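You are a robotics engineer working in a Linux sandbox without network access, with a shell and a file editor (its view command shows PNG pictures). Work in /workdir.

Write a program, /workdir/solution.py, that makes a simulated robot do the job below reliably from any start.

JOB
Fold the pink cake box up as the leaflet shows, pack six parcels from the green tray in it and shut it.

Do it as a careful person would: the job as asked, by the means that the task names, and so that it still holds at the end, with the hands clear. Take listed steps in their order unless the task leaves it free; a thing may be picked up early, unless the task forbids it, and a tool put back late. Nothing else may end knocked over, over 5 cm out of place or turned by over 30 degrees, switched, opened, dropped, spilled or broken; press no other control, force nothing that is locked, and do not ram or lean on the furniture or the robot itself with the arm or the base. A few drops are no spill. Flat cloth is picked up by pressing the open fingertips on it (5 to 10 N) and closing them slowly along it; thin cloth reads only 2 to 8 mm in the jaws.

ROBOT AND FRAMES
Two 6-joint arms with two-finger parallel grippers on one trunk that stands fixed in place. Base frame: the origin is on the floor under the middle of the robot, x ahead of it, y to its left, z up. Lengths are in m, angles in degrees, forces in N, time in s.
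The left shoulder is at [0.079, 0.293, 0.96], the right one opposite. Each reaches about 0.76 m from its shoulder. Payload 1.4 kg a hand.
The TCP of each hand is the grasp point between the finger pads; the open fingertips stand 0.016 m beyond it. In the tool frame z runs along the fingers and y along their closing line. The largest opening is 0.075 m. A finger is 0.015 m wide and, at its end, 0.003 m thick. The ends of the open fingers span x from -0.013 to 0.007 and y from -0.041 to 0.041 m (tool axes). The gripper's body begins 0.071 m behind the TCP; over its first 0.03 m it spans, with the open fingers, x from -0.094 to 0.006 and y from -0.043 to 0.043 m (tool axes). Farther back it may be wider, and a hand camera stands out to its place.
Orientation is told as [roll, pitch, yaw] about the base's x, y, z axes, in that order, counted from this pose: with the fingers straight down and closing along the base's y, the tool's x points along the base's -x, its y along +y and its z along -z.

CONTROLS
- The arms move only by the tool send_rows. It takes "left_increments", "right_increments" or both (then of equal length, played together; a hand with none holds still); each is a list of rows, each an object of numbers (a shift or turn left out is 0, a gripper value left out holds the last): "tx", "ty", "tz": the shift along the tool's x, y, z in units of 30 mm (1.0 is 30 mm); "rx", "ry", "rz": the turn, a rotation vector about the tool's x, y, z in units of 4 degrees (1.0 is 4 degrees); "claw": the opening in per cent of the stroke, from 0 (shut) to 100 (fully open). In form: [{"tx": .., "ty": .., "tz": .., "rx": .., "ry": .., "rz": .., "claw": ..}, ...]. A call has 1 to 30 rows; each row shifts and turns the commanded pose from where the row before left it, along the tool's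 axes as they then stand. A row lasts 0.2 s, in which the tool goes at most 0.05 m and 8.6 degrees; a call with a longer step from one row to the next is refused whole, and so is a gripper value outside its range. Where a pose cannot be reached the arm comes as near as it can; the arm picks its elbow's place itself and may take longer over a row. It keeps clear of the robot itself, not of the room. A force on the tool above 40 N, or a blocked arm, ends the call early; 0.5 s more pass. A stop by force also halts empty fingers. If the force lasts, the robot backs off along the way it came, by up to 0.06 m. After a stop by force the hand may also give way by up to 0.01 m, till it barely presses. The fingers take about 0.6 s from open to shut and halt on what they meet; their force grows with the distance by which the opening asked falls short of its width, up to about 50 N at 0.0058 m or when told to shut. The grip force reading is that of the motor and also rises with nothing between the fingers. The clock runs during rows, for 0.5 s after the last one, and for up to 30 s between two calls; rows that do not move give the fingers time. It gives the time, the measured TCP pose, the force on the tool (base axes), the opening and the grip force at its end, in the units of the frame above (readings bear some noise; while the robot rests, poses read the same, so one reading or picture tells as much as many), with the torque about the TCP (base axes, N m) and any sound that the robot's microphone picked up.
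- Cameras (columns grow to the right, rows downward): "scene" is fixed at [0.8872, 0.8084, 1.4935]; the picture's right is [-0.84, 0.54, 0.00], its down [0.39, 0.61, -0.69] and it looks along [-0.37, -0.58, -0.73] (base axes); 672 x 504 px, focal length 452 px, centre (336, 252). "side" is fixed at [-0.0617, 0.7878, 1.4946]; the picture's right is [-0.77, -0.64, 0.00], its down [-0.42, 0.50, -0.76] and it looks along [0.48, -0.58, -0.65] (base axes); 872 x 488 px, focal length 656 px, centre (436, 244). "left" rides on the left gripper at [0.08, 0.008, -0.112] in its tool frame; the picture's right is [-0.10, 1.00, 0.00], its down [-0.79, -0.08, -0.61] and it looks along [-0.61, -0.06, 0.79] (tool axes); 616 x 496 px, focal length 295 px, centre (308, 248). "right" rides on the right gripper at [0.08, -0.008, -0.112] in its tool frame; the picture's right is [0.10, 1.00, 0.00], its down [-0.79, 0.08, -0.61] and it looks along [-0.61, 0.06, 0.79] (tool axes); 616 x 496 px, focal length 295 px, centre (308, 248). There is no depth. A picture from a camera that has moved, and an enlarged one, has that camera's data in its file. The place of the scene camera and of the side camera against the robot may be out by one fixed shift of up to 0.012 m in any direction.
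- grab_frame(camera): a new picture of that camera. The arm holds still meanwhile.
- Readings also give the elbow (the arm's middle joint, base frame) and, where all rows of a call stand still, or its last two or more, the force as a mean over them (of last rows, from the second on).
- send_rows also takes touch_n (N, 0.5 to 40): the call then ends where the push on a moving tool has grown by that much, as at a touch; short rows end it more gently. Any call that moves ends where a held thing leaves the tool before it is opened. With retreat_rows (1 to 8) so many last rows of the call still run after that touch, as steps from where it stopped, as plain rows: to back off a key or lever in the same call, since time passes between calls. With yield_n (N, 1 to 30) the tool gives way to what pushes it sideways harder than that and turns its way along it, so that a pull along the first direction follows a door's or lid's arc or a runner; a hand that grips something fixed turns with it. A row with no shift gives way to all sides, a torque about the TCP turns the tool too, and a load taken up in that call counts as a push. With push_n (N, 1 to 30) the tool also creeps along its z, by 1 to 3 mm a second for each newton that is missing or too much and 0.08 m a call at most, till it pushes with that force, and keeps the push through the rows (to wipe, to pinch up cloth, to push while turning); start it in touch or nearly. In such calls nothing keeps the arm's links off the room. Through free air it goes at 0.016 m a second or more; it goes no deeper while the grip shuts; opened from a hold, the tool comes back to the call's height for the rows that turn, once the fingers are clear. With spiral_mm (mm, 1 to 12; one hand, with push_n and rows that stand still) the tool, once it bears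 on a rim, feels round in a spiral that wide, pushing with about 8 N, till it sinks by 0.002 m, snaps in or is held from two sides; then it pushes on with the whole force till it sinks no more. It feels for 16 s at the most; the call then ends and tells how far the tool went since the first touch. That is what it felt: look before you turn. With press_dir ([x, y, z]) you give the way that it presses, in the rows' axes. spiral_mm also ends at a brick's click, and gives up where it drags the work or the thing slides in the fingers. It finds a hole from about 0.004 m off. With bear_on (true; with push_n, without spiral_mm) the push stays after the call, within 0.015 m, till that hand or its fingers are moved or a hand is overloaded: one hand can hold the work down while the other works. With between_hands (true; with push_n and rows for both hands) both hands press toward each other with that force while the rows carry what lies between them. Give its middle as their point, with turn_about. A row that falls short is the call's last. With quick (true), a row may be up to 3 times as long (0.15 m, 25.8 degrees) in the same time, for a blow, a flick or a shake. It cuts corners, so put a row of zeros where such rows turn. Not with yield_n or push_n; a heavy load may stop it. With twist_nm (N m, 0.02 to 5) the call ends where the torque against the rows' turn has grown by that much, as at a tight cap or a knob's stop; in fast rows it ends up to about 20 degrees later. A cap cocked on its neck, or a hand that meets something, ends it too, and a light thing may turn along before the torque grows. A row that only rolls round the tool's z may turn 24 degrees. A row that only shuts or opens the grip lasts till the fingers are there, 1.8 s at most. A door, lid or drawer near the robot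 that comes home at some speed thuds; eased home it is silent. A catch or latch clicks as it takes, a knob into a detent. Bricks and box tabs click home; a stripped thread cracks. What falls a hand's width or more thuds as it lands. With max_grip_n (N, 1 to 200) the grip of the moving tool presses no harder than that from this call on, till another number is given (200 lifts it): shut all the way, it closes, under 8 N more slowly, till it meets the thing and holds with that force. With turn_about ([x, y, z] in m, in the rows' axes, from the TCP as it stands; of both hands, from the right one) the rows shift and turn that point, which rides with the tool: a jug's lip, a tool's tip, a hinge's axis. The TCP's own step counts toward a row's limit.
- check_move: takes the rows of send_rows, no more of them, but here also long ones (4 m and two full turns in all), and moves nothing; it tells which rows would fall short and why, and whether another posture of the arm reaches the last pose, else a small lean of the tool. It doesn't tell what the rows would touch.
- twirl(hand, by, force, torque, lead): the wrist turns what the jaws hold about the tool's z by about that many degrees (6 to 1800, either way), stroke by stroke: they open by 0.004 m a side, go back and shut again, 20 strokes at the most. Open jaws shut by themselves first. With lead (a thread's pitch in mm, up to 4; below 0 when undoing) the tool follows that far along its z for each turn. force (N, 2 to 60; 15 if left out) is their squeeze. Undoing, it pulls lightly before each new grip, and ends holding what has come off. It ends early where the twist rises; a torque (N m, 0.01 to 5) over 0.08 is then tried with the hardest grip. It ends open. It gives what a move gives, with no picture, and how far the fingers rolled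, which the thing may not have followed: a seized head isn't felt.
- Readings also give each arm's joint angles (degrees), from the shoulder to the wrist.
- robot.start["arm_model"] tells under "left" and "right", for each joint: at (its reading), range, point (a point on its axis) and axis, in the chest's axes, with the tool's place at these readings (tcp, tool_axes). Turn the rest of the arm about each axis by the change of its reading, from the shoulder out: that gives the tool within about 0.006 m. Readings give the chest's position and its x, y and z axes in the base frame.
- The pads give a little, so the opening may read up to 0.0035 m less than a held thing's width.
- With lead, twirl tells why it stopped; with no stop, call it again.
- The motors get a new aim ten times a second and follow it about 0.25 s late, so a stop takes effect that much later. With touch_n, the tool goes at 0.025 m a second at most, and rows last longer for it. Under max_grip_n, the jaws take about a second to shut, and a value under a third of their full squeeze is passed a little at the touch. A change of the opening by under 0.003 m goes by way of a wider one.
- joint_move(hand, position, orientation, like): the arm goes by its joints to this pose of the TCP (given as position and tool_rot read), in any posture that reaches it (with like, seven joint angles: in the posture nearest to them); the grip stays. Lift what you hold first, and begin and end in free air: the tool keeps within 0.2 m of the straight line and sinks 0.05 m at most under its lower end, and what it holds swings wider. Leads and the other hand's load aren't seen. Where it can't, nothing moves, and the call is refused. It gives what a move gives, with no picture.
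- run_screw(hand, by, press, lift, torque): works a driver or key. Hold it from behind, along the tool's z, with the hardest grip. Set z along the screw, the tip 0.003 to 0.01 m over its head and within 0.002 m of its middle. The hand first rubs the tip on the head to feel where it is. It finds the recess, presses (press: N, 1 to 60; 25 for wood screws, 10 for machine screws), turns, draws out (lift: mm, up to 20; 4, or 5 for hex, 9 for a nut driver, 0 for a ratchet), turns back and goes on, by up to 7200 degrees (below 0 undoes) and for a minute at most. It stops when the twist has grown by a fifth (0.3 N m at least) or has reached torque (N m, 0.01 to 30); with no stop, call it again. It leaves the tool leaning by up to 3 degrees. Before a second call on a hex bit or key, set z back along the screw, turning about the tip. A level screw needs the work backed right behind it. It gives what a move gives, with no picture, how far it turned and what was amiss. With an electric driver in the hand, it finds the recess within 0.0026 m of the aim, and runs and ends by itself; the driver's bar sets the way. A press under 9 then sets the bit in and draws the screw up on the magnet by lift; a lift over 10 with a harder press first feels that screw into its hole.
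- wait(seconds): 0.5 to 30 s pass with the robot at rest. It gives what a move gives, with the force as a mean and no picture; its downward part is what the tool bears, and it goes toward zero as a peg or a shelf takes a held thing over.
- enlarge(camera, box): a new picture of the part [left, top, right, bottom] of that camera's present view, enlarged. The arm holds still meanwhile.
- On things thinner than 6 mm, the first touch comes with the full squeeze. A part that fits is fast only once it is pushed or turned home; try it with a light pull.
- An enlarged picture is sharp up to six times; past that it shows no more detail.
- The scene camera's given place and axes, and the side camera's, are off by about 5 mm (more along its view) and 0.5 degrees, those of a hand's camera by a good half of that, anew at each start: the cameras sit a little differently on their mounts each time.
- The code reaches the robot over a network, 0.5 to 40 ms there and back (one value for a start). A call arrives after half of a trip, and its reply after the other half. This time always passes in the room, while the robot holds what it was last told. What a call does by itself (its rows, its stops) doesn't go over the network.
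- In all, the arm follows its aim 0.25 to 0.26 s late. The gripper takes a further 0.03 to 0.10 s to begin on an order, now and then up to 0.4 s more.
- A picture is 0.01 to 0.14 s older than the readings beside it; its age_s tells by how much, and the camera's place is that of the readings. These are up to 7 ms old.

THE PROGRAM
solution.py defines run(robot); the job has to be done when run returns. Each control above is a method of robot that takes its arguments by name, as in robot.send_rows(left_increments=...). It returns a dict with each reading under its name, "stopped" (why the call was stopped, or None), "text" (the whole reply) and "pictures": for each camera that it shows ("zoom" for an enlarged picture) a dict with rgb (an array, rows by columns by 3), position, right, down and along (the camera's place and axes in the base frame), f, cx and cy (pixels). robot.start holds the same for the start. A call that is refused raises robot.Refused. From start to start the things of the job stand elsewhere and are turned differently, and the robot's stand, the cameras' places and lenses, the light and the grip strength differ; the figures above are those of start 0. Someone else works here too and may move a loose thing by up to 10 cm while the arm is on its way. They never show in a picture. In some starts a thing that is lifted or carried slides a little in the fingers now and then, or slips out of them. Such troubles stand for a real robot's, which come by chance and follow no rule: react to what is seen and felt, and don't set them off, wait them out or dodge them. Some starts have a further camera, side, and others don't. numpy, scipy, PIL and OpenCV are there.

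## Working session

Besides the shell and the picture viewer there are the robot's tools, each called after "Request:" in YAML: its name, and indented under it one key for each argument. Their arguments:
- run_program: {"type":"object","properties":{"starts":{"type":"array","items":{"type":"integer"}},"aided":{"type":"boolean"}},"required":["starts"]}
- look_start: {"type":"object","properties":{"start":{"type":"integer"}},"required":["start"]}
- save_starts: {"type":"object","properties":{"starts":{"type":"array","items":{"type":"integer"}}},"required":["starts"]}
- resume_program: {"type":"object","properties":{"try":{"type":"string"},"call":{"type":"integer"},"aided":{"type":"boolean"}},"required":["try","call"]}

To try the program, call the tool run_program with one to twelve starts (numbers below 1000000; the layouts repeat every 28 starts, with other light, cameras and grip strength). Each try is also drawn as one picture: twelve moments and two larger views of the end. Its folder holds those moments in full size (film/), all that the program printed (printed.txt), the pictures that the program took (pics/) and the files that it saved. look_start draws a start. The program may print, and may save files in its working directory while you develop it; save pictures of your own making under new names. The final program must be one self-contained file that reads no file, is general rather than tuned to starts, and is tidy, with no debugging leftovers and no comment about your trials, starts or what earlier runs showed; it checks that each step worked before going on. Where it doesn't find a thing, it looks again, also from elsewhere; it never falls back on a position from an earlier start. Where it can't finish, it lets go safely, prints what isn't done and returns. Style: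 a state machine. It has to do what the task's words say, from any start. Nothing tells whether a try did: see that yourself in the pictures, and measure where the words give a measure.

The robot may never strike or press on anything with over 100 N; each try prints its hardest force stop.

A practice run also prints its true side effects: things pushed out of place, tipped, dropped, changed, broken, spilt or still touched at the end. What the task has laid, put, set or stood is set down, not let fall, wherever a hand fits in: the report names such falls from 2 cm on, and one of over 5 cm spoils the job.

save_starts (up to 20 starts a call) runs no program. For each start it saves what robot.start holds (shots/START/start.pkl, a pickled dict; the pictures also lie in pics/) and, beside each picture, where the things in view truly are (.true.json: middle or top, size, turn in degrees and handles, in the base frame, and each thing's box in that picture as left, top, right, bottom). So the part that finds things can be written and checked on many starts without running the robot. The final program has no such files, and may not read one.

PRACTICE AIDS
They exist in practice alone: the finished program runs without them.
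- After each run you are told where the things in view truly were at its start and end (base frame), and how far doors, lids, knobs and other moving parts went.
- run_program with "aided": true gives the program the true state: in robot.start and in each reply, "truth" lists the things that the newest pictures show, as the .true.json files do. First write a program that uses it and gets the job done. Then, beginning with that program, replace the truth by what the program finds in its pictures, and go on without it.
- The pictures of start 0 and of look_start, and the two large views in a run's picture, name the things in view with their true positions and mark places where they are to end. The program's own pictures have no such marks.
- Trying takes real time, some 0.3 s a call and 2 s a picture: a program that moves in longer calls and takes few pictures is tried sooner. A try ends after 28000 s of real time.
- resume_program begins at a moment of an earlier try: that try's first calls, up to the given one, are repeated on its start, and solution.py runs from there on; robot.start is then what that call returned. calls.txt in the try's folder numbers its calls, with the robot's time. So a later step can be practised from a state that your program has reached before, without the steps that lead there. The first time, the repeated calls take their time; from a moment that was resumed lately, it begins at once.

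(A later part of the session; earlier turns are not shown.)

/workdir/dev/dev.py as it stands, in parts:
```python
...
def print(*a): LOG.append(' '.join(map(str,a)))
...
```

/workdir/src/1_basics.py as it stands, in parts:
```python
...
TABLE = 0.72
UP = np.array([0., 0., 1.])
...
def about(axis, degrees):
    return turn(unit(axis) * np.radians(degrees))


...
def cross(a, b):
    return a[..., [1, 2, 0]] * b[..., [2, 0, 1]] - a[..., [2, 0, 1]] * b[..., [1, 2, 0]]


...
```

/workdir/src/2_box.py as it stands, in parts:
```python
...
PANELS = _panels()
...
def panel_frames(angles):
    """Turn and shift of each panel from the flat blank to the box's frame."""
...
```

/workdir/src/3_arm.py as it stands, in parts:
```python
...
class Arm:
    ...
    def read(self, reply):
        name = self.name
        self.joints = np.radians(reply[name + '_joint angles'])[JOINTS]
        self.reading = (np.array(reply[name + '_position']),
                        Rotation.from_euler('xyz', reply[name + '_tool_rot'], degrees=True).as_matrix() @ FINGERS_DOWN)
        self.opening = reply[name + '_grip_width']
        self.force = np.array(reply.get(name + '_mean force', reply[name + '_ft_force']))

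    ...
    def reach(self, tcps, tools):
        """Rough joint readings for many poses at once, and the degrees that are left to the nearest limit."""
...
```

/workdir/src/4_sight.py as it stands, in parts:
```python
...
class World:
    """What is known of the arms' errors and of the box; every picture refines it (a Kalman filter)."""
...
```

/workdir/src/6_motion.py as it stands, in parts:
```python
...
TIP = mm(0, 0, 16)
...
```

```bash
cd /workdir; cat src/6_motion.py src/7_folds.py
```

```text
# ---------------------------------------------------------------- moving
def between(start, end, share):
    (p0, r0), (p1, r1) = start, end
    return p0 + share * (p1 - p0), r0 @ turn(share * turn_vector(r0.T @ r1))


def pose_gap(start, end):
    return np.linalg.norm(end[0] - start[0]), np.degrees(np.linalg.norm(turn_vector(start[1].T @ end[1])))


def held(values, k):
    return values[min(k, len(values) - 1)]


def raised(pose, height):
    return pose[0] + height * UP, pose[1]


class Mover:
    """Takes true poses of the hands and turns them into rows."""

    def __init__(self, robot, world):
        self.robot, self.world, self.arms = robot, world, world.arms
        self.aims = {name: arm.joints.copy() for name, arm in self.arms.items()}
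        self.trims = {name: np.zeros(3) for name in self.arms}
        self.reply = robot.start

    def call(self, control, **arguments):
        reply = getattr(self.robot, control)(**arguments)
        if 'left_position' in reply:
            self.reply = reply
            for arm in self.arms.values():
                arm.read(reply)
        return reply

    def rest(self, seconds=0.5):
        self.call('wait', seconds=seconds)

    def view(self, camera):
        return View(self.world, camera, self.call('grab_frame', camera=camera)['pictures'][camera])

    def squeeze(self, name):
        return self.reply[name + '_finger_force']

    def aim(self, name):
        """The true pose that the hand was last sent to."""
        return self.arms[name].true_chain(self.aims[name])[:2]

    def resume_from_reading(self, name):
        arm = self.arms[name]
        arm.command, self.aims[name], self.trims[name] = arm.reading, arm.joints.copy(), np.zeros(3)

    def along_lines(self, name, poses, speed=0.1, seed=None):
        """Joint angles for each row of a way along straight lines through the poses."""
        arm, joints = self.arms[name], self.aims[name] if seed is None else seed
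        way, start = [], arm.true_chain(joints)[:2]
        for end in poses:
            distance, degrees = pose_gap(start, end)
            count = max(1, int(np.ceil(max(distance / (0.2 * speed), degrees / min(7., 100 * speed)) - 0.05)))
            for share in np.arange(1, count + 1) / count:
                last, joints = joints, arm.solve(*between(start, end, share), joints)
                if joints is None or np.abs(joints - last).max() > 0.6:
                    raise Trouble(f'the {name} hand cannot reach {np.round(end[0], 3)}')
                way.append(joints)
            start = end
        return way

    def along_joints(self, name, start, end):
        chain, way = self.arms[name].chain, [start]
        for share in np.linspace(0, 1, 121)[1:]:
            joints = start + share * (end - start)
            distance, degrees = pose_gap(chain(way[-1])[:2], chain(joints)[:2])
            if distance > 0.036 or degrees > 6 or share == 1:
                way.append(joints)
        return way[1:]

    def rows_to(self, name, joints, claw):
        """The row that takes the commanded pose to these joint angles."""
        arm, self.aims[name] = self.arms[name], joints
        (p0, r0), (p1, r1) = arm.command, arm.chain(joints)[:2]
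        distance, degrees = pose_gap((p0, r0), (p1 + self.trims[name], r1))
        p1, r1 = arm.command = between((p0, r0), (p1 + self.trims[name], r1), 1 / max(1, distance / 0.049, degrees / 8.5))
        values = np.r_[(p1 - p0) @ r0 / 0.03, np.degrees(turn_vector(r0.T @ r1)) / 4]
        row = dict(zip(('tx', 'ty', 'tz', 'rx', 'ry', 'rz'), map(float, values)))
        if claw is not None:
            row['claw'] = float(np.clip(100 * claw / STROKE, 0, 100))
        return row

    def play(self, ways, claws=None, **options):
        """Send the hands along their ways of joint angles together. Returns why they were stopped, if so."""
        length = max(map(len, ways.values()))
        claws = {name: np.atleast_1d(claw) for name, claw in (claws or {}).items()}
        for first in range(0, length, 30):
            rows = {name + '_increments': [self.rows_to(name, held(way, k), held(claws.get(name, [None]), k))
                                           for k in range(first, min(first + 30, length))] for name, way in ways.items()}
            reply = self.call('send_rows', **rows, **options)
            stopped = reply['stopped'] or ('out of reach' if 'out of reach' in reply['text'] else None)
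            for name in ways:
                distance, degrees = pose_gap(self.arms[name].command, self.arms[name].reading)
                if stopped or distance > 0.09 or degrees > 28:
                    self.resume_from_reading(name)
                    stopped = stopped or 'the arm did not follow'
            if stopped:
                return stopped
        return None

    def line(self, name, poses, speed=0.1, opening=None, **options):
        claws = None if opening is None else {name: opening}
        return self.play({name: self.along_lines(name, poses, speed)}, claws, **options)

    def grip(self, name, opening, **options):
        return self.play({name: [self.aims[name]]}, {name: opening}, **options)

    def way_through(self, name, poses, pushes=None):
        """A row for each pose; a push is a force and the point of the tool that is to give it."""
        arm, joints, way = self.arms[name], self.aims[name], []
        for k, pose in enumerate(poses):
            joints = arm.solve(*pose, joints)
            if joints is None:
                raise Trouble(f'the {name} hand cannot reach {np.round(pose[0], 3)}')
            way.append(arm.pushing(joints, *held(pushes, k)) if pushes else joints)
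        return way

    def follow(self, name, poses, openings=None, pushes=None, **options):
        claws = None if openings is None else {name: openings}
        return self.play({name: self.way_through(name, poses, pushes)}, claws, **options)

    def way_to(self, name, pose, opening):
        """Up, over by the joints, and down to the pose; no higher than it needs to be."""
        arm, goal = self.arms[name], self.arms[name].solve(*pose)
        if goal is None:
            raise Trouble(f'the {name} hand cannot reach {np.round(pose[0], 3)}')
        margin = min(0.02, 0.003 + 0.15 * pose_gap(self.aim(name), pose)[0] + 0.02 * np.abs(goal - self.aims[name]).max())
        for height in (0, 0.08, 0.12, 0.17, 0.23, 0.3):
            up, down = self.way_up(name, self.aims[name], height), self.way_up(name, goal, height)
            over = self.along_joints(name, up[-1], down[-1])
            tcps, tools = map(np.array, zip(*(arm.true_chain(joints)[:2] for joints in [up[-1]] + over)))
            if self.world.room_for(name, tcps, tools, max(opening, arm.opening)).min() > margin:
                break
        return up[1:] + over + down[-2::-1]

    def way_up(self, name, joints, height):
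        arm, way = self.arms[name], [joints]
        tcp, tool = arm.true_chain(joints)[:2]
        rise = TABLE + height - tcp[2]
        for lift in np.linspace(0, rise, int(np.ceil(max(rise, 0) / 0.025)) + 1)[1:]:
            higher = arm.solve(tcp + lift * UP, tool, way[-1])
            way.append(way[-1] + [0, -0.06, 0, 0, 0, 0] if higher is None else higher)
        return way

    def travel(self, name, pose, opening=None):
        way = self.way_to(name, pose, self.arms[name].opening if opening is None else opening)
        return self.play({name: way + way[-1:]}, None if opening is None else {name: opening}, max_grip_n=200)

    def settle(self, name, pose, within=0.0008, tries=4):
        """Make up for friction and sag till the free hand truly stands at the pose."""
        arm = self.arms[name]
        for _ in range(tries):
            miss = pose[0] - arm.pose[0]
            if np.linalg.norm(miss) < within:
                break
            self.trims[name] = self.trims[name] + 0.8 * np.clip(self.aim(name)[0] - arm.pose[0], -0.01, 0.01)
            self.line(name, [pose, pose])
        return np.linalg.norm(pose[0] - arm.pose[0])


TIP = mm(0, 0, 16)


def stances(lean=(0, 0), spread=(0, 12, 24, 36), headings=range(-180, 180, 20)):
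    """Ways to hold a hand, each with its departure from the wanted lean (degrees toward x and y)."""
    for size in spread:
        for direction in range(0, 360, 45 if size else 360):
            x, y = np.add(lean, size * ray(direction))
            for heading in headings:
                yield size, turn(np.radians([y, -x, 0])) @ about(UP, heading) @ FINGERS_DOWN


def handiest(world, hand, motions, opening, ignore=(), angles=None, room=0.012):
    """Of these motions (cost, TCPs, tool axes and whatever else), the one that suits the arm best, or None."""
    arm, motions = world.arms[hand], list(motions)
    costs, tcps, tools = (np.array(column) for column in list(zip(*motions))[:3])
    joints, slack = arm.reach(tcps, tools)
    slack = np.where(np.abs(np.diff(joints, axis=1, prepend=joints[:, :1])).max((1, 2)) < 1.5, slack.min(1), -1)
    worths = np.minimum(slack, 22) - costs - 1.5 * np.abs(joints[:, 0] - arm.joints).max(1)
    best, chosen = -np.inf, None
    for k in np.argsort(-worths):
        if worths[k] <= best:
            break
        if slack[k] > 4:
            spare = world.room_for(hand, tcps[k], tools[k], opening, ignore, angles).min()
            if spare > 0 and (worth := worths[k] - 1500 * max(room - spare, 0)) > best:
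                best, chosen = worth, motions[k]
    return chosen


# ---------------------------------------------------------------- folding a flap with one hand
WIDE = 0.074
PIN = 23
# For each flap that lies flat at first: its length, and the stretch of its hinge that has a straight edge.
FLAPS = {'near': (0.04905, -0.068, 0.068), 'far': (0.04905, -0.068, 0.068),
         'near wing': (0.041, 0.199, 0.263), 'far wing': (0.041, -0.263, -0.199),
         'tuck': (0.04, -0.06, 0.06), 'rim': (0.0523, -0.02, 0.02)}


def fold_for(rest):
    """How far a crease must be folded, and held, to spring back to this angle."""
    return (rest + 6.2) / 0.648


class Section:
    """The plane across a crease, in which a hand with its jaws across that crease works.

    Points are (outward, up) from the hinge; with a tilt above 0 the fingers point outward. The hand may also be
    pitched along the hinge, and flipped. Its inner finger is the one on the parent panel's side.
    """

    def __init__(self, world, hinge, hand, offset, pitch, flip):
        parent, point, out, _ = PANELS[hinge]
        fold, shift = world.frames()[parent]
        self.hinge, self.hand, self.offset, self.pitch, self.flip = hinge, hand, offset, pitch, flip
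        self.out = unit((fold @ out) * [1, 1, 0])
        self.along = cross(self.out, UP)
        self.origin = fold @ point + shift + offset * self.along
        self.origin[2] = TABLE + CARD / 2
        self.upright = about(self.out, pitch) @ np.column_stack([-flip * self.along, flip * self.out, -UP])
        self.corner = 0. if pitch == 0 else 0.005 if self.upright[2, 0] < 0 else -0.006

    def inner_tip(self, opening):
        return np.array([self.corner, -self.flip * opening / 2, FINGERTIP])

    def pose(self, point, tilt, opening):
        """The pose that puts the inner fingertip at this point."""
        tool = about(self.along, tilt) @ self.upright
        return self.origin + point[0] * self.out + point[1] * UP - tool @ self.inner_tip(opening), tool

    def press(self, force, opening, outer_share=0., inward=0.1):
        return -force * (UP + inward * self.out), self.inner_tip((opening + CARD) * (1 - 2 * outer_share))


def foothold(inset, tilt):
    """Where the inner fingertip stands on the parent panel."""
    return np.array([-inset, CARD / 2 + 0.003 * max(0, ray(tilt)[1])])


def nip_span(length, angle, tilt, inset):
    """The opening at which the outer finger bears on the flap, and how far up that finger the flap's edge lies."""
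    foot, outside = foothold(inset, tilt), ray(angle - 90)
    edge = length * ray(angle) + CARD / 2 * outside - foot
    opening = edge @ ray(tilt) if angle < 90 + tilt else (CARD / 2 - foot @ outside) / (ray(tilt) @ outside)
    return opening, edge @ ray(tilt + 90)


def plan_nip(world, hinge, inset, wanted):
    """The handiest section across the crease, and how far the hand can tilt in it."""
    _, first, last = FLAPS[hinge]
    tilts, options = np.linspace(-4, wanted, 12), []
    for offset, pitch, flip in product(np.linspace(first, last, 5), (0, 12, -12, 24, -24), (1, -1)):
        section = Section(world, hinge, 'left', offset, pitch, flip)
        tcps, tools = map(np.array, zip(*(section.pose(foothold(inset, t), t, 0.065) for t in tilts)))
        joints, slack = world.arms['left'].reach(tcps, tools)
        free = (slack > 5) & (np.abs(joints - joints[0]).max(1) < 2.5)
        if free[tilts < 25].all():
            free[1:] &= world.room_for('left', tcps[1:], tools[1:], 0.065, carried_by([hinge])) > 0
            count = int(np.cumprod(free).sum())
            if count and tilts[count - 1] > 22:
                worth = (tilts[count - 1] - 0.3 * abs(pitch) + 0.4 * min(slack[:count].min(), 20)
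                         - 80 * abs(offset - (first + last) / 2))
                options.append((worth, section, tilts[count - 1]))
    if not options:
        raise Trouble(f'the {hinge} flap is out of reach')
    return max(options, key=lambda option: option[0])[1:]


def nip(mover, hinge, goal):
    """Pin the parent panel with one fingertip, and fold the flap farther with the other.

    The edge of a low flap cannot slide on the finger, so the hand tilts about the pinning fingertip and carries it
    up; a flap that stands at 40 degrees or more is folded on by the jaws. From flat, it takes three nips or so.
    """
    length, start = FLAPS[hinge][0], max(mover.world.angles[hinge], 0)
    flat, steep = start < 8, start > 36
    inset = min(0.9 * length, WIDE - 0.005 - length * ray(start)[0])
    section, most = plan_nip(mover.world, hinge, inset, 36 if flat else 38 if steep else 52)
    hand, arm = section.hand, mover.arms[section.hand]
    span, depth = nip_span(length, start, 0, inset)
    lean, share = (-2.8, 0.2) if flat else (0., 0.)
    print('nip',hinge,'s %.0f p %d f %d inset %.0f t %.0f'%(section.offset*1e3,section.pitch,section.flip,inset*1e3,most))

    def carried(tilt):
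        """The opening with the edge still as far up the finger as at first."""
        return inset * ray(tilt)[0] + np.sqrt(max(length ** 2 - (max(depth, 0) + inset * ray(tilt)[1]) ** 2, 0))

    def over(height, opening=WIDE):
        return section.pose(foothold(inset, 0) + [0, height], lean, opening)

    edge = length * ray(start)[1]
    mover.travel(hand, over(edge + 0.012), WIDE)
    mover.settle(hand, over(edge + 0.008), 0.0012, 2)
    descent = [over(height) for height in np.linspace(edge + 0.008, 0.003, int(edge / 0.012) + 2)[1:]]
    mover.follow(hand, descent + [over(0)] * 3, None,
                 [section.press(force, WIDE, share, 0) for force in [0] * (len(descent) + 1) + [5, 10]])
    trace(mover, section, 'touch')
    tilts = np.linspace(0, most, int(most / 4.5) + 2)
    if steep:
        goal = min(goal, most + 125)
        upright = nip_span(length, min(goal, 90), 0, inset)[0] - 0.002
        openings = np.linspace(WIDE, upright, 5)[1:]
        mover.follow(hand, [over(0, held(openings, k)) for k in range(5)], [upright],
                     [section.press(16, opening) for opening in openings], max_grip_n=12)
        trace(mover, section, 'shut')
        angles = 90 + (goal - 90) * (tilts / most) ** 1.3
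        spans = np.array([nip_span(length, angle, tilt, inset)[0] for angle, tilt in zip(angles, tilts)])
        limit = 14
    else:
        mover.follow(hand, [over(0, span - 0.001)] * 5, [span - 0.016],
                     [section.press(force, span, share) for force in (13, 13, 13, 16, 19)], max_grip_n=9)
        trace(mover, section, 'shut')
        spans = np.array([carried(tilt) for tilt in tilts]) + arm.opening - span
        limit = 13 if flat else 7
    for part in np.array_split(np.arange(len(tilts)), 1 if flat else 2):
        mover.follow(hand, [section.pose(foothold(inset, tilts[k]), tilts[k], spans[k]) for k in part],
                     [spans[part[-1]] - (0.0045 if steep else 0.007)], [section.press(PIN, spans[k]) for k in part],
                     max_grip_n=limit)
        trace(mover, section, '%.0f/%.0f' % (tilts[part[-1]], spans[part[-1]] * 1e3))
    if not flat:
        mover.rest(6 if steep else 3)
        trace(mover, section, 'held')
    openings = np.linspace(arm.opening, WIDE, int((WIDE - arm.opening) / 0.016) + 2)[1:]
    tilts = np.linspace(most, 10, int(most / 8) + 2)[1:]
    mover.follow(hand, [section.pose(foothold(inset, most), most, o) for o in openings]
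                 + [section.pose(foothold(inset, t) + [0, 0.003 * k], t, WIDE) for k, t in enumerate(tilts)]
                 + [section.pose([-inset, height], 10, WIDE) for height in (0.035, 0.065)],
                 openings, [section.press(PIN * part, o, 0, 0) for part, o in [(0.6, o) for o in openings]
                            + [(0.3, WIDE), (0, WIDE)]], max_grip_n=200)
    return section


# ---------------------------------------------------------------- folding with both hands
def pin(mover, hand, spot, force, lean):
    """Hold the card down with shut fingers at this place in the room."""
    spot = np.array([*spot[:2], TABLE + CARD])
    motion = handiest(mover.world, hand, ((0.5 * cost, [spot + 0.001 * UP - tool @ TIP], [tool]) for cost, tool in stances(lean)),
                      0, room=0)
    if motion is None:
        raise Trouble(f'the {hand} hand cannot hold the box down')
    pose = spot - motion[2][0] @ TIP, motion[2][0]
    mover.travel(hand, raised(pose, 0.015), 0.)
    mover.follow(hand, [raised(pose, 0.007), raised(pose, 0.002)] + [pose] * 3, None,
                 [(-part * force * UP, TIP) for part in (0, 0, 0.2, 0.6, 1)])
    return pose


def unpin(mover, hand, pose, force):
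    mover.follow(hand, [pose] * 2 + [raised(pose, height) for height in (0.005, 0.02, 0.04)], None,
                 [(-part * force * UP, TIP) for part in (0.5, 0)])


def poking(spot, push, heading):
    """The pose in which only the very tip of the shut fingers touches a standing panel, at this spot."""
    upright = about(UP, heading) @ FINGERS_DOWN
    ahead, aside = push @ upright[:, :2]
    lean = np.arctan(0.87 * max(0, -ahead) + 0.21 * abs(aside)) + np.radians(7)
    tool = turn(lean * unit(cross(push, UP))) @ upright
    return spot - push * (0.0055 * abs(ahead) + 0.003 * abs(aside)) + 0.005 * np.sin(lean) * UP - tool @ TIP, tool


def sweep_ear(mover, ear, goal):
    """Push an ear round with the left hand's shut fingers, low down so that its wall stays upright."""
    world, arm, reach = mover.world, mover.arms['left'], 0.044
    _, hinge, out, outline = PANELS[ear]
    side, first = np.sign(outline[0, 0]), world.angles[ear] - 14
    spot = hinge + reach * out + [0.1 * side, 0, -CARD / 2]

    def contact(angle):
        fold, shift = world.frames({**world.angles, ear: angle})[ear]
        point = fold @ spot + shift + np.interp(angle, [50, goal], [0.006, 0.001]) * UP
        return np.r_[point[:2], max(point[2], TABLE + 0.008)], unit(fold[:, 2] * [1, 1, 0])

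    def poses(contacts, heading, follow):
        return [poking(point, push, heading + follow * np.degrees(angle_about(UP, middle, push))) for point, push in contacts]

    middle, samples = contact(70)[1], [contact(angle) for angle in np.linspace(first, goal, 6)]
    motions = []
    for heading, follow in product(range(-180, 180, 15), (0, 0.35, 0.7)):
        tcps, tools = map(np.array, zip(*poses(samples, heading, follow)))
        motions.append((0.3 * np.degrees(np.arccos(-tools[:, 2, 2])).max() + 3 * follow, tcps, tools, heading, follow))
    motion = handiest(world, 'left', motions, 0, [ear], room=0.005)
    if motion is None:
        raise Trouble(f'the {ear} is out of reach')
    style = motion[3:]
    contacts = [contact(angle) for angle in np.linspace(first, goal, int((goal - first) / 8))]
    way = poses(contacts, *style)
    mover.travel('left', raised(way[0], 0.05), 0.)
    mover.follow('left', [raised(way[0], height) for height in (0.03, 0.015, 0.005)] + way, None,
                 [(np.zeros(3), TIP)] * 5 + [(min(k + 1, 3) * push, TIP) for k, (_, push) in enumerate(contacts[2:])])
    push = contacts[-1][1]
    short = np.degrees((way[-1][0] - arm.pose[0]) @ push / reach)
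    print('  ',ear,style,way[-1][1][:,2].round(2),'short %.1f'%short,now(mover,ear),now(mover,PANELS[ear][0]),arm.force)
    mover.follow('left', poses([contact(goal + np.clip(short, 0, 15))], *style) * 8, None, [(3 * push, TIP)])
    print('   short %.1f'%np.degrees((way[-1][0] - arm.pose[0]) @ push / reach),now(mover,ear),arm.force)
    back = poses([contact(angle) for angle in np.linspace(goal - 10, 66, 6)], *style)
    mover.follow('left', back + [raised(back[-1], height) for height in (0.01, 0.035, 0.06)])
    world.expect(ear, 0.6 * goal - 4, 6)
```

```bash
cd /workdir; cat dev/dev.py dev/common.py dev/e9.py dev/e11.py dev/lib.py b p build.py; sed -n '/^def calibrate/,/^def [a-z]*(m, extra/p' runs/027_start18/solution.py | head -60; ls runs; ls start0/pics
```

```text
# ======== dev only
import pickle, base64, zlib
np.set_printoptions(suppress=True,linewidth=200,precision=2)
LOG=[]
def print(*a): LOG.append(' '.join(map(str,a)))
def save(n,im): cv2.imwrite(n,im[...,::-1])
class Spy:
    def __init__(s,robot,n=0): s._r=robot; s.n=n; s.start=robot.start; s.Refused=robot.Refused; s.log=[]; s.truth=None
    def __getattr__(s,k):
        f=getattr(s._r,k)
        def g(**a):
            r=f(**a); s.n+=1
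            s.log.append((s.n,k,{x:y for x,y in a.items()},{x:y for x,y in r.items() if x not in('pictures',)}))
            if r.get('truth'): s.truth=r['truth']
            if r.get('stopped'): print('  STOP',s.n,r['stopped'][:90])
            for l in r['text'].split('\n'):
                if not l.startswith(('stop','left_','right_','chest','time','taken','stops')) and 'joints allow' not in l and 'times; it' not in l: print('  >',s.n,l[:200])
            return r
        return g
def tang(spy):
    return ' '.join('%s=%.1f'%(''.join(w[0] for w in t['name'].split()[3:]),t['now']) for t in spy.truth or [] if 'now' in t and abs(t['now'])>0.5)+' | '+str([(t['centre'],t['yaw'],t['tilt']) for t in spy.truth or [] if t['name']=='pink cake box'])
SHOTS=[]
def snap(m,tag,at=(0,0,0.03),half=0.2,hand=None):
    w=m.world; c=SCENECAM[0]; d=w.in_room(at)-c['position']; z=d@c['along']
    u,v=c['cx']+c['f']*(d@c['right'])/z,c['cy']+c['f']*(d@c['down'])/z; r=c['f']*half/z
    im=m.robot.enlarge(camera='scene',box=[float(x) for x in(u-r,v-.75*r,u+r,v+.75*r)])['pictures']['zoom']['rgb'].copy()
    cv2.putText(im,f'{m.robot.n} {tag}',(5,25),0,0.8,(255,255,0),2); SHOTS.append(im)
    print(m.robot.n,tag,tang(m.robot))
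    if hand: SHOTS.append(m.robot.grab_frame(camera=hand)['pictures'][hand]['rgb'])
def show(m,h,tag=''):
    w=m.world; a=w.arms[h]; p,R=a.pose; c,C=m.aim(h)
    print('  ',m.robot.n,h[0],tag,'tip',(w.in_box(p+R@[0,0,.016])*1e3+[0,0,1.5]).round(1),'err',((p-c)@w.box_axes*1e3).round(1),np.degrees(turn_vector(R@C.T)@w.box_axes).round(1),'F',(a.force@w.box_axes).round(1),'w',a.opening,m.reply[h+'_finger_force'])
def tips(m,h,tag=''):
    w=m.world; a=w.arms[h]; p,R=a.pose
    print('  ',m.robot.n,h[0],tag,*[(w.in_box(p+R@[0,s*a.opening/2,.016])*1e3+[0,0,1.5]).round(1) for s in(1,-1)],'F',(a.force@w.box_axes).round(1),'w',a.opening,m.reply[h+'_finger_force'])
def grid(ims,n=3,size=(480,360)):
    ims=[cv2.resize(i,size,interpolation=cv2.INTER_AREA) for i in ims]; ims+= [ims[0]*0]*(-len(ims)%n)
    return np.vstack([np.hstack(ims[i:i+n]) for i in range(0,len(ims),n)])
SCENECAM=[]; CHECKS={}
def checkpoint(m,tag,extra=None):
    w=m.world
    CHECKS[tag]=pickle.dumps(dict(n=m.robot.n,start={k:v for k,v in START[0].items() if k not in('pictures','truth')},cam=SCENECAM[0],state=w.state,cover=w.cover,blocks=w.blocks,aims=m.aims,trims=m.trims,cmd={h:a.command for h,a in w.arms.items()},reply={k:v for k,v in m.reply.items() if k not in('pictures','truth')},extra=extra))
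    print('CHECK',tag,m.robot.n)
START=[]
def begin(robot):
    if RESUME:
        d=pickle.loads(zlib.decompress(base64.b64decode(RESUME))); spy=Spy(robot,d['n']); START.append(d['start']); SCENECAM.append(d['cam'])
        w=World(d['start']); w.state[:]=d['state']; w.cover=d['cover']; w.blocks=d.get('blocks',{}); m=Mover(spy,w); m.aims=d['aims']; m.trims=d['trims']; m.reply=d['reply']
        for h,a in w.arms.items(): a.read(d['reply']); a.command=d['cmd'][h]
        return m,d['extra']
    spy=Spy(robot); START.append(robot.start); SCENECAM.append({k:v for k,v in robot.start['pictures']['scene'].items() if k!='rgb'})
    return Mover(spy,World(robot.start)),None
def finish(m):
    for k in range(0,len(SHOTS),9): save(f'shots{k//9}.png',grid(SHOTS[k:k+9]))
    pickle.dump(CHECKS,open('checks.pkl','wb')); pickle.dump(m.robot.log,open('log.pkl','wb'))
    open('log.txt','w').write('\n'.join(LOG)+'\n')
def run(robot):
    m,extra=begin(robot)
    try: experiment(m,extra)
    except Exception:
        import traceback; print('\n'.join(l[:150] for l in traceback.format_exc().split('\n')[-9:] if '^^' not in l))
    finally: finish(m)

SHORT={'near':'left side','far':'right side','near wing':'left lid wing','far wing':'right lid wing','rim':'wall top','inner':'inner wall','front':'front wall','back':'back wall','near front ear':'left front ear','far front ear':'right front ear','near back ear':'left back ear','far back ear':'right back ear','lid':'box lid','tuck':'tuck'}
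def now(m,part):
    r=[t['now'] for t in m.robot.truth or [] if t['name'].endswith(SHORT.get(part,part))]
    return r[0] if r else None
def boxtruth(m): return [(t['centre'][:2],t['yaw']) for t in m.robot.truth or [] if t['name']=='pink cake box']
def trace(m,c,tag=''):
    h=c.hand; a=m.arms[h]; p,R=a.pose
    T=[(p+R@c.inner_tip(k*a.opening)-c.origin)*1e3 for k in(1,-1)]
    print('  ',m.robot.n,h[0],tag,'A',*[np.array([t@c.out,t[2]]).round(1) for t in T],'t %.0f'%np.degrees(np.arctan2(R[:,2]@c.out,-R[2,2])),'F',np.array([a.force@c.out,a.force[2]]).round(),'w',a.opening,m.reply[h+'_finger_force'],'=',now(m,c.hinge))
def hp(w,tip,heading,lean=(0,0),at=(0,0)):
    """tip: mm box frame (z over table); lean: fingers point toward +x,+y by degrees; at: tool x,y of ref point (mm)"""
    R=about(UP,np.degrees(w.state[BOX][2]))@turn(np.radians([lean[1],-lean[0],0]))@about(UP,heading)@FINGERS_DOWN
    p=w.in_room(mm(tip[0],tip[1],0)); p[2]=TABLE+tip[2]/1000
    return p-R@mm(at[0],at[1],16),R
def park(m,h):
    s=1 if h=='left' else -1
    m.travel(h,(np.array([0.28,s*0.42,0.93]),about(UP,s*25)@FINGERS_DOWN))
LOOKS=[]
def keep(m,h,pic,**k):
    w=m.world; LOOKS.append(dict(n=m.robot.n,cam=h,pic=pic,state=w.state.copy(),cover=w.cover.astype('f4'),reply={k:v for k,v in m.reply.items() if k not in('pictures','truth')},truth=m.robot.truth,**k))
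    pickle.dump(({k:v for k,v in START[0].items() if k not in('pictures','truth')},LOOKS),open('looks.pkl','wb'))
def picture(m,h,**k):
    pic=m.call('grab_frame',camera=h)['pictures'][h]; keep(m,h,pic,**k); return View(m.world,h,pic)
def look(m,h,loose={},d=0.02):
    w=m.world; v=picture(m,h,loose=loose,d=d); w.search_box(v,d,4,loose); f=w.fit_box(v,(8,5,5,3,3,3))
    print(m.robot.n,'fit %.2f %d'%f,(w.box_place[:2]*1e3).round(1),'%.1f'%np.degrees(w.state[BOX][2]),boxtruth(m),{k:(round(float(w.angles[k]),1),now(m,k)) for k in loose})
    return f
def drag(m,h,dx,dy,at=(0,0)):
    w=m.world; p=hp(w,(*at,3),0,(0,0)); m.travel(h,raised(p,.01),0.); push=[(-UP*6,mm(0,0,16))]
    m.follow(h,[p]*3,None,push); d=np.array([dx,dy,0]); n=int(np.linalg.norm(d)/.008)+1
    m.follow(h,[(p[0]+d*k/n,p[1]) for k in range(1,n+1)],None,[(-UP*6+3*unit(d),mm(0,0,16))]); got=m.arms[h].pose[0]-p[0]
    m.follow(h,[m.arms[h].pose]*2+[raised(m.arms[h].pose,z) for z in(.01,.04,.08,.1,.1,.1)]); w.state[BOX][3:5]+=got[:2]; print('dragged',got*1e3); look(m,h,d=.03)
def fold(m,hinge,rest,tries=6):
    w=m.world; goal=fold_for(rest)
    for k in range(tries):
        a=w.angles[hinge]
        if a>rest-4: return True
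        c=nip(m,hinge,goal)
        for u in (-.11,-.08,-.05):
            p=c.pose([u,.085],10,WIDE)
            if m.arms['left'].reach(*p)[1]>3: m.travel('left',p); break
        m.rest()
        for e in carried_by([hinge])-{hinge}: w.expect(e,w.angles[e],4)
        look(m,'left',{hinge:(max(a-6,0),30 if a<8 else 65 if a<36 else 110)})
        if a>36 and w.angles[hinge]>72: goal+=0.8*(rest-w.angles[hinge])/.648
import time
def experiment(m,extra):
    w=m.world
    fold(m,'near',92); checkpoint(m,'near'); snap(m,'near')
    fold(m,'far',92); checkpoint(m,'far'); snap(m,'far')
def experiment(m,extra):
    w=m.world
    drag(m,'left',.05,0.0)
    for y,ears in ((-30,('far back ear','near back ear')),(-168,('near front ear','far front ear'))):
        m.travel('left',hp(w,(0,190,90),0),0.)
        p=pin(m,'right',w.in_room(mm(0,y,0)),26,(10,35)); show(m,'right')
        for ear in ears:
            w.expect(ear,-3,3); t0=time.process_time(); sweep_ear(m,ear,140); print(now(m,ear),boxtruth(m),m.reply['time'],time.process_time()-t0)
        unpin(m,'right',p,26)
    park(m,'right')
    for tip,hd in (((0,0,120),0),((0,-60,90),-90),((0,60,90),70),((-60,0,90),0)):
        try: m.travel('left',hp(w,tip,hd))
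        except Trouble as e: print(e); continue
        m.rest(); SHOTS.append(picture(m,'left').rgb); print(tang(m.robot))
    checkpoint(m,'ears'); snap(m,'ears')
import glob,pickle,sys,time
for _f in sorted(glob.glob('/workdir/src/*.py')): exec(compile(open(_f).read(),_f,'exec'))
np.set_printoptions(suppress=True,linewidth=200,precision=2)
def save(n,im): cv2.imwrite(n,im[...,::-1])
def overlay(w,v):
    im=v.rgb.copy(); _,px,_,seen=w.edges(v,w.frames())
    for u in px[seen]: cv2.circle(im,(int(u[0]),int(u[1])),1,(0,0,255),-1)
    cs,_=cv2.findContours(v.hidden.astype('u1'),cv2.RETR_LIST,cv2.CHAIN_APPROX_SIMPLE); cv2.drawContours(im,cs,-1,(0,255,0),1)
    return im
def grid(ims,n=3,size=None):
    size=size or ims[0].shape[1::-1]
    ims=[cv2.resize(i,size,interpolation=cv2.INTER_AREA) for i in ims]; ims+= [ims[0]*0]*(-len(ims)%n)
    return np.vstack([np.hstack(ims[i:i+n]) for i in range(0,len(ims),n)])
#!/bin/bash
cd /workdir; cat dev/common.py dev/$1.py > dev/x.py; ./build.py dev/x.py $2 $3
#!/bin/bash
d=$(ls -d /workdir/runs/* | tail -1); [ -n "$1" ] && d=$(ls -d /workdir/runs/$1* | tail -1); echo $d; cat $d/log.txt | cut -c1-${W:-200}; rm -f /workdir/pics/shots*; cp $d/shots*.png /workdir/pics/ 2>/dev/null
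#!/usr/bin/env python3
"""build.py [experiment.py [run_dir checkpoint]]"""
import sys,glob,pickle,base64,zlib
s=''.join(open(f).read() for f in sorted(glob.glob('/workdir/src/*.py')))
if len(sys.argv)>1:
    res=''
    if len(sys.argv)>2:
        b=pickle.load(open(f'/workdir/runs/{sys.argv[2]}/checks.pkl','rb'))[sys.argv[3]]; res=base64.b64encode(zlib.compress(b)).decode(); print('resume call',pickle.loads(b)['n'])
    s+=open('/workdir/dev/dev.py').read()+open(sys.argv[1]).read()+f'\nRESUME="{res}"\n'
compile(s,'s','exec'); open('/workdir/solution.py','w').write(s)
def calibrate(m):
    w=m.world; st=m.robot.start
    v=View(w,'scene',st['pictures']['scene'])
    p,y,s=find_blank([v]+[View(w,h,st['pictures'][h]) for h in('left','right')])
    w.state[BOX][2:5]=[np.radians(y),*p[:2]]; w.box_may_move(0.015,4); print(w.fit_box(v))
    for h,o,L in (('right','left',[((-40,-110,130),60,(10,15)),((-20,-80,90),100,(20,25)),((-60,-100,70),0,(10,0)),((-20,-40,70),50,(25,25))]),
                  ('left','right',[((-40,60,130),-60,(10,0)),((-80,0,80),0,(-10,0)),((-100,20,70),-90,(25,0)),((-20,150,90),50,(0,0)),((-100,20,70),-90,(0,0))])):
        park(m,o); n=0
        for tip,hd,lean in L:
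            try: m.travel({h:hp(w,tip,hd,lean)},{h:STROKE},height=0.08)
            except Trouble as e: print(e); continue
            m.rest(); v=m.view(h)
            if n<2: w.fit_fingertips(v); w.aim_roughly(v,7-4*n)
            p0=w.in_box(w.arms[h].pose[0]); f=w.fit_box(v); n+=1
            print(h,'%.2f %d'%f,(w.in_box(w.arms[h].pose[0])-p0)*1e3)

def now(m,part):
    r=[t['now'] for t in m.robot.truth if t['name'].endswith(part)]
    return r[0] if r else None
class Crease:
    """u outward, z over the hinge axis, s along (mm). tilt>0: fingers point outward"""
    def __init__(c,w,name,s=0,pitch=0,flip=1):
        parent,hinge,out,_=PANELS[name]; fold,shift=w.frames()[parent]
        c.w=w; c.out,c.up=fold@out,fold[:,2]; c.along=cross(c.out,c.up); c.o=fold@hinge+shift+c.along*s/1e3; c.flip=flip
        y=c.out*flip; z=-c.up
        c.R0=about(c.along,0)@about(c.out,pitch)@np.column_stack([cross(y,z),y,z])
        c.tipx=0 if abs(pitch)<1 else (5 if c.R0[:,0]@c.up<0 else -6)
    def pose(c,u,z,tilt,y=0):
        R=about(c.along,tilt)@c.R0
        return c.o+(u*c.out+z*c.up)/1e3-R@mm(c.tipx,y*c.flip,16),R
    def tips(c,m,h,tag=''):
        a=m.arms[h]; p,R=a.pose
        T=[(p+R@[c.tipx/1e3,k*c.flip*a.opening/2,.016]-c.o)*1e3 for k in(-1,1)]
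        print('  ',m.robot.n,h[0],tag,'A',*[np.array([t@c.out,t@c.up]).round(1) for t in T],'s %.1f'%(T[0]@c.along),'tilt %.1f'%np.degrees(np.arctan2(R[:,2]@c.out,-R[:,2]@c.up)),'F',np.array([a.force@c.out,a.force@c.up]).round(1),'w',a.opening,m.reply[h+'_finger_force'],tang(m.robot).split('|')[0])
def rows(m,h,poses,claws=None,push=None,**o):
    way=[];j=m.aims[h]
    for p in poses:
        j=m.arms[h].solve(*p,j)
        if j is None: raise Trouble('reach %d/%d'%(len(way),len(poses)))
        way.append(j if push is None else m.arms[h].pushing(j,*push[min(len(way),len(push)-1)]))
    return m.play({h:way},None if claws is None else {h:np.array(claws)/1e3},**o)
def span(c,L,th,uA,press):
    t=np.radians(th); B=L*np.array([np.cos(t),np.sin(t)])+0.8*np.array([np.sin(t),-np.cos(t)]); d=B-[uA,1.5]
    op=np.hypot(*d); return c.pose(uA,1.5-press,np.degrees(np.arctan2(d[1],d[0])),-op/2),op
def pinch(c,th,r,lift=0):
    t=np.radians(th); return c.pose(r*np.cos(t),r*np.sin(t)+lift,th-90)

def joints(m,h):
    arm=m.arms[h]; tcp,tool,pts,ax,_=arm.chain(arm.joints); J=np.vstack([cross(ax,tcp-pts).T,ax.T]); p,R=arm.command
    e=np.linalg.solve(J,np.r_[arm.reading[0]-p,turn_vector(arm.reading[1]@R.T)])
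    print('        e',np.degrees(e),'t',J.T@np.r_[arm.force,m.reply[h+'_moment']])
def lift(m,h,c,L,top,F=23,S=18):
    uA=L-69.; op=74
    P=lambda z:c.pose(uA-1,1.5+z,-3.5,-op/2)
    A=lambda op,k=1,b=0:(-UP*F*k,mm(c.tipx,-c.flip*(op/2+1.5)*(1-2*b),16))
    m.travel({h:P(15)},{h:op/1e3},height=0.1); m.settle(h,P(7))
    rows(m,h,[P(4),P(1),P(0),P(0),P(0),P(0),P(0)],push=[A(op,k,.3) for k in(0,0,0,.2,.6,1,1)]); c.tips(m,h,'pressed')
    op=L-uA; p=c.pose(uA,1.5,-3.5,-op/2)
    rows(m,h,[p]*6,[0],[A(op,1,.25)],max_grip_n=S); c.tips(m,h,'shut')
    SS=[span(c,L,t,uA+t/20,0) for t in [0,3]+list(np.linspace(7,top,int((top-7)/5)+1))]; p,op=SS[-1]; rows(m,h,[x[0] for x in SS],None,[A(x[1]) for x in SS]); c.tips(m,h,'top')
003_start21
004_start7
005_start12
006_start0
007_start18
007_start4
008_start18
009_start18
010_start18
011_start18
012_start18
013_start18
014_start18
015_start18
016_start18
017_start18
018_start18
019_start18
020_start18
021_start18
022_start18
023_start18
024_start18
025_start18
026_start18
027_start18
028_start18
029_start18
030_start18
031_start18
032_start18
033_start18
034_start18
035_start18
000_left.json
000_left.png
000_right.json
000_right.png
000_scene.json
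000_scene.png
000_side.json
000_side.png
```

View /workdir/start0/pics/000_side.png

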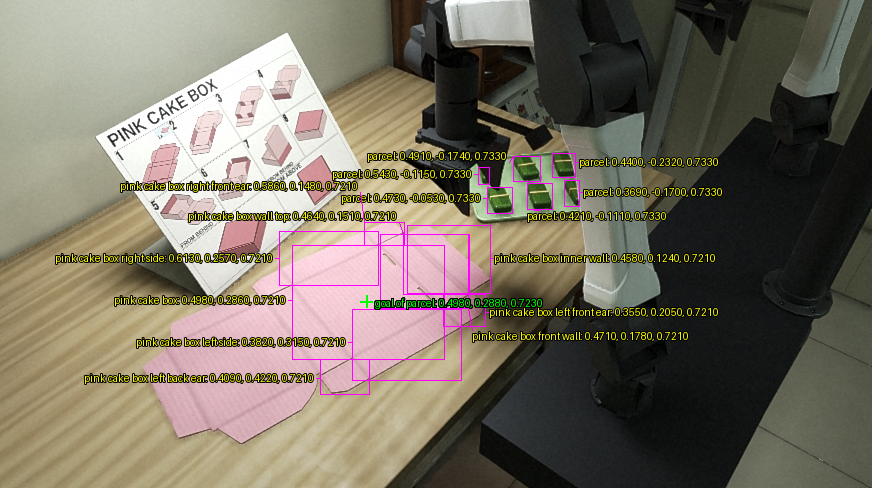

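```bash
cd /workdir; ls pics | head -50; python3 - <<'E'
import json
for s in range(28):
    t=json.load(open(f'shots/{s}/pics/000_scene.true.json'))
    t=t if isinstance(t,list) else t.get('things',t)
    if s==0:
        for x in t: print({k:v for k,v in x.items() if k!='box'})
E
```

```text
a.png
g.png
rect.png
sheet0.png
sheet12.png
sheet24.png
{'name': 'pink cake box', 'centre': [0.498, 0.286, 0.721], 'size': [0.189, 0.173, 0.003], 'yaw': -14.0, 'tilt': 0, 'foot_top_z': [0.72, 0.723]}
{'name': 'parcel', 'centre': [0.421, -0.111, 0.733], 'size': [0.064, 0.036, 0.019], 'yaw': -44.0, 'tilt': 0, 'foot_top_z': [0.724, 0.743]}
{'name': 'pink cake box inside', 'top': [0.498, 0.288, 0.723], 'size': [0.162, 0.136], 'yaw': -14.0}
{'name': 'parcel', 'centre': [0.491, -0.174, 0.733], 'size': [0.064, 0.036, 0.019], 'yaw': -37.0, 'tilt': 0, 'foot_top_z': [0.724, 0.743]}
{'name': 'parcel', 'centre': [0.44, -0.232, 0.733], 'size': [0.064, 0.036, 0.019], 'yaw': -46.0, 'tilt': 0, 'foot_top_z': [0.724, 0.743]}
{'name': 'parcel', 'centre': [0.543, -0.115, 0.733], 'size': [0.064, 0.036, 0.019], 'yaw': -45.0, 'tilt': 0, 'foot_top_z': [0.724, 0.743]}
{'name': 'parcel', 'centre': [0.473, -0.053, 0.733], 'size': [0.064, 0.036, 0.019], 'yaw': -40.0, 'tilt': 0, 'foot_top_z': [0.724, 0.743]}
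{'name': 'parcel', 'centre': [0.369, -0.17, 0.733], 'size': [0.064, 0.036, 0.019], 'yaw': -39.0, 'tilt': 0, 'foot_top_z': [0.724, 0.743]}
{'name': 'pink cake box left front ear', 'centre': [0.355, 0.205, 0.721], 'handles': [[0.359, 0.181, 0.721]], 'moves': 'turns', 'axis': [-0.97, 0.24, 0.0], 'pivot': [0.361, 0.234, 0.721], 'now': -0.0, 'shut_open': [90.0, 0.0]}
{'name': 'pink cake box wall top', 'centre': [0.464, 0.151, 0.721], 'moves': 'turns', 'axis': [-0.97, 0.24, 0.0], 'pivot': [0.465, 0.154, 0.721], 'now': -0.0, 'shut_open': [90.0, 0.0]}
{'name': 'pink cake box inner wall', 'centre': [0.458, 0.124, 0.721], 'handles': [[0.454, 0.109, 0.721]], 'moves': 'turns', 'axis': [-0.97, 0.24, 0.0], 'pivot': [0.463, 0.148, 0.721], 'now': -0.0, 'shut_open': [90.0, 0.0]}
{'name': 'pink cake box front wall', 'centre': [0.471, 0.178, 0.721], 'moves': 'turns', 'axis': [-0.97, 0.24, 0.0], 'pivot': [0.477, 0.202, 0.721], 'now': -0.0, 'shut_open': [90.0, 0.0]}
{'name': 'pink cake box left side', 'centre': [0.382, 0.315, 0.721], 'moves': 'turns', 'axis': [0.24, 0.97, 0.0], 'pivot': [0.406, 0.309, 0.721], 'now': 0.0, 'shut_open': [90.0, 0.0]}
{'name': 'pink cake box right front ear', 'centre': [0.586, 0.148, 0.721], 'handles': [[0.577, 0.127, 0.721]], 'moves': 'turns', 'axis': [-0.97, 0.24, 0.0], 'pivot': [0.594, 0.176, 0.721], 'now': -0.0, 'shut_open': [90.0, 0.0]}
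{'name': 'pink cake box left back ear', 'centre': [0.409, 0.422, 0.721], 'handles': [[0.424, 0.44, 0.721]], 'moves': 'turns', 'axis': [0.97, -0.24, 0.0], 'pivot': [0.402, 0.395, 0.721], 'now': 0.0, 'shut_open': [90.0, 0.0]}
{'name': 'pink cake box right side', 'centre': [0.613, 0.257, 0.721], 'moves': 'turns', 'axis': [-0.24, -0.97, 0.0], 'pivot': [0.589, 0.263, 0.721], 'now': 0.0, 'shut_open': [90.0, 0.0]}
```

```bash
cd /workdir; mkdir -p bak; cp -r src bak/src_0310
cat > /tmp/t5.py <<'E'
exec(open('/workdir/dev/lib.py').read())
st=pickle.load(open('/workdir/shots/18/start.pkl','rb'))
w=World(st); arm=w.arms['left']
def earposes(w,ear,angles,flip,pitch,rho=0.044,z=0.031):
    _,hinge,out,outline=PANELS[ear]; side=np.sign(outline[0,0]); par=PANELS[ear][0]
    P=[];R=[]
    for a in angles:
        fold,shift=panel_frames({par:90,ear:a})[ear]
        pt=fold@(hinge+rho*out+[side*(0.09455+z-0.0015),0,0])+shift
        d=fold@out; x=flip*d; zz=-UP; T=np.column_stack([x,cross(zz,x),zz]); T=about(cross(d,UP),pitch)@T
        P.append(pt-T@TIP); R.append(T)
    return np.array(P),np.array(R)
xs=np.arange(.32,.53,.02); ys=np.arange(.04,.37,.04)
for yaw in (-25,0,25):
  print('yaw',yaw)
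  out={}
  for ear in ('near front ear','far front ear','near back ear','far back ear'):
    best=np.full((len(xs),len(ys)),-99.)
    for flip in (1,-1):
      for pitch in (0,10,-10,20,-20):
        P,R=earposes(w,ear,np.linspace(-5,152,7),flip,pitch); A=about(UP,yaw)
        G=np.stack(np.meshgrid(xs,ys,[TABLE],indexing='ij'),-1)
        j,s=arm.reach(G+P@A.T,np.broadcast_to(A@R,G.shape[:2]+R.shape))
        s=np.where(np.abs(np.diff(j,axis=2)).max((2,3))<1.5,s.min(2),-99)
        best=np.maximum(best,s)
    out[ear]=best
  print('      '+' | '.join(' '.join('%3.0f'%(y*100) for y in ys) for e in out))
  for i,x in enumerate(xs): print('%.2f  '%x+' | '.join(' '.join('%3.0f'%v if v>2 else '  .' for v in out[e][i]) for e in out))
E
python3 /tmp/t5.py
```

```text
yaw -25
        4   8  12  16  20  24  28  32  36 |   4   8  12  16  20  24  28  32  36 |   4   8  12  16  20  24  28  32  36 |   4   8  12  16  20  24  28  32  36
0.32   19  19  19  19  13  10   4   .   . |   .   4   8  16  21  26  30  36  44 |  28  32  35  36  31  26  22  19  18 |  29  28  23  18  16   9   3   .   .
0.34   23  27  29  23  20  13  10   6   . |   .   6  10  14  19  25  31  37  43 |  33  33  34  35  33  30  26  24  22 |  27  24  22  17  15   9   2   .   .
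0.36   31  31  34  30  23  20  15   9   6 |   .   7  11  16  21  26  32  38  40 |  37  38  40  39  35  31  29  27  18 |  26  22  21  16  10   8   .   .   .
0.38   34  39  40  34  30  25  18  14   7 |   3   6  13  17  22  27  32  36  39 |  36  40  40  40  39  36  34  28  19 |  25  21  17  15  10   5   .   .   .
0.40   39  43  44  42  35  29  25  17  11 |   .   7  11  16  22  27  30  34  39 |  37  44  45  44  41  37  34  28  20 |  23  20  15  14   9   4   .   .   .
0.42   38  43  49  45  39  32  28  20  14 |   .   6  12  16  20  25  30  35  39 |  38  44  48  48  44  37  30  27  21 |   5  19  15  10   7   4   .   .   .
0.44   40  45  47  47  40  36  28  23  18 |   .   .  14  17  21  26  31  36  38 |  38  43  46  45  43  37  30  23  18 |   .   .  14  10   5   .   .   .   .
0.46   42  47  45  45  40  36  32  26  21 |   .   .   .  18  22  27  31  36  38 |  37  40  46  44  42  36  30  23  17 |   .   .   .   4   5   .   .   .   .
0.48   44  46  42  43  38  32  32  24  19 |   .   .   .   .  21  27  31  33  35 |  35  41  46  43  38  36  30  24  18 |   .   .   .   .   .   .   .   .   .
0.50   43  44  40  40  36  30  29  22  15 |   .   .   .   .   .  18  25  30  31 |  35  41  47  43  37  33  30  24  18 |   .   .   .   .   .   .   .   .   .
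0.52   43  42  38  36  34  28  26  21  13 |   .   .   .   .   .   .  12  24  26 |  36  41  47  42  37  31  25  20  15 |   .   .   .   .   .   .   .   .   .
yaw 0
        4   8  12  16  20  24  28  32  36 |   4   8  12  16  20  24  28  32  36 |   4   8  12  16  20  24  28  32  36 |   4   8  12  16  20  24  28  32  36
0.32    9  14  20  27  26  25  27  29  25 |   .   .   .   .   2   8  15  22  26 |   2   6   8  12  18  25  29  27  25 |  34  36  38  37  31  26  22  15   8
0.34   11  16  23  30  28  30  32  34  29 |   .   .   .   .   3   9  16  21  24 |   7   9  11  15  21  29  34  32  30 |  31  36  37  36  30  24  21  16   9
0.36    9  19  25  32  33  31  33  35  32 |   .   .   .   .   4  10  14  18  24 |  12  13  15  19  25  32  35  33  31 |  32  37  37  33  30  24  18  14  10
0.38   11  17  25  32  37  36  36  37  34 |   .   .   .   .   2   7  13  18  24 |  14  18  20  24  29  34  37  36  36 |  33  38  36  31  30  24  18  13   7
0.40   13  18  23  29  36  38  41  41  34 |   .   .   .   .   3   8  13  19  24 |  15  22  24  28  30  34  41  41  38 |  34  39  36  30  26  24  19  13   8
0.42   15  20  25  31  37  44  42  40  39 |   .   .   .   .   .   9  14  19  20 |  14  20  28  30  34  39  40  42  43 |  31  35  35  30  25  20  19  14   9
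0.44   12  21  26  32  38  45  47  44  40 |   .   .   .   .   .   6  11  15  20 |  11  19  28  35  37  40  44  47  45 |  27  32  32  30  25  20  15  11   6
0.46   14  20  28  33  39  44  47  48  43 |   .   .   .   .   3   7  11  16  20 |  12  19  27  33  36  43  48  47  44 |  19  27  27  28  25  20  16  11   7
0.48   16  20  26  33  38  41  48  45  42 |   .   .   .   .   .   .  12  16  20 |  12  20  27  29  36  42  45  48  41 |   .  14  17  21  23  20  16  12   .
0.50   13  22  26  31  36  42  48  42  41 |   .   .   .   .   .   .   .   .   . |  13  19  22  28  35  41  42  48  42 |   .   .   .   .   .   .   .   .   .
0.52   15  21  27  32  37  43  47  41  39 |   .   .   .   .   .   .   .   .   . |   9  15  22  28  34  39  41  47  43 |   .   .   .   .   .   .   .   .   .
yaw 25
        4   8  12  16  20  24  28  32  36 |   4   8  12  16  20  24  28  32  36 |   4   8  12  16  20  24  28  32  36 |   4   8  12  16  20  24  28  32  36
0.32    .   .   .   3  13  18  19  22  26 |   .   .   .   .   .   .   .   3   9 |   .   .   .   .   .   .   .   4  10 |  15  23  30  34  40  44  36  30  26
0.34    .   .   .   5  14  22  24  26  30 |   .   .   .   .   .   .   .   2   9 |   .   .   .   .   .   .   6  10  14 |  16  23  30  32  39  43  37  31  25
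0.36    .   .   .   3  11  18  27  29  31 |   .   .   .   .   .   .   .   .   8 |   .   .   .   .   .   6   9  15  20 |  17  23  26  32  39  40  38  32  26
0.38    .   .   .   4  11  19  28  34  36 |   .   .   .   .   .   .   .   .   5 |   .   .   .   .   2   7  14  18  25 |  17  20  26  32  38  39  36  32  27
0.40    .   .   .   6  13  20  28  34  37 |   .   .   .   .   .   .   .   .   4 |   .   .   .   .   6  11  17  25  29 |  15  20  26  32  34  39  34  30  27
0.42    .   .   .   3  14  21  27  30  37 |   .   .   .   .   .   .   .   .   4 |   .   .   .   4  10  14  20  28  32 |  15  21  26  31  33  39  35  30  25
0.44    .   .   .   4  10  18  23  30  37 |   .   .   .   .   .   .   .   .   . |   .   .   .   4  12  18  23  28  36 |  16  21  25  28  33  38  36  31  26
0.46    .   .   .   6  11  17  23  30  36 |   .   .   .   .   .   .   .   .   . |   .   .   .   3  14  21  26  32  36 |  13  18  23  28  33  38  36  31  27
0.48    .   .   .   2  12  18  24  30  36 |   .   .   .   .   .   .   .   .   . |   .   .   .   3  13  19  24  32  32 |  14  18  23  28  33  35  33  31  27
0.50    .   .   .   4   9  18  24  30  33 |   .   .   .   .   .   .   .   .   . |   .   .   .   2  12  15  22  29  30 |  15  19  23  28  30  31  30  25  18
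0.52    .   .   .   5  10  15  20  25  31 |   .   .   .   .   .   .   .   .   . |   .   .   .   .   6  13  21  26  28 |   5  17  23  24  24  26  24  12   .
```

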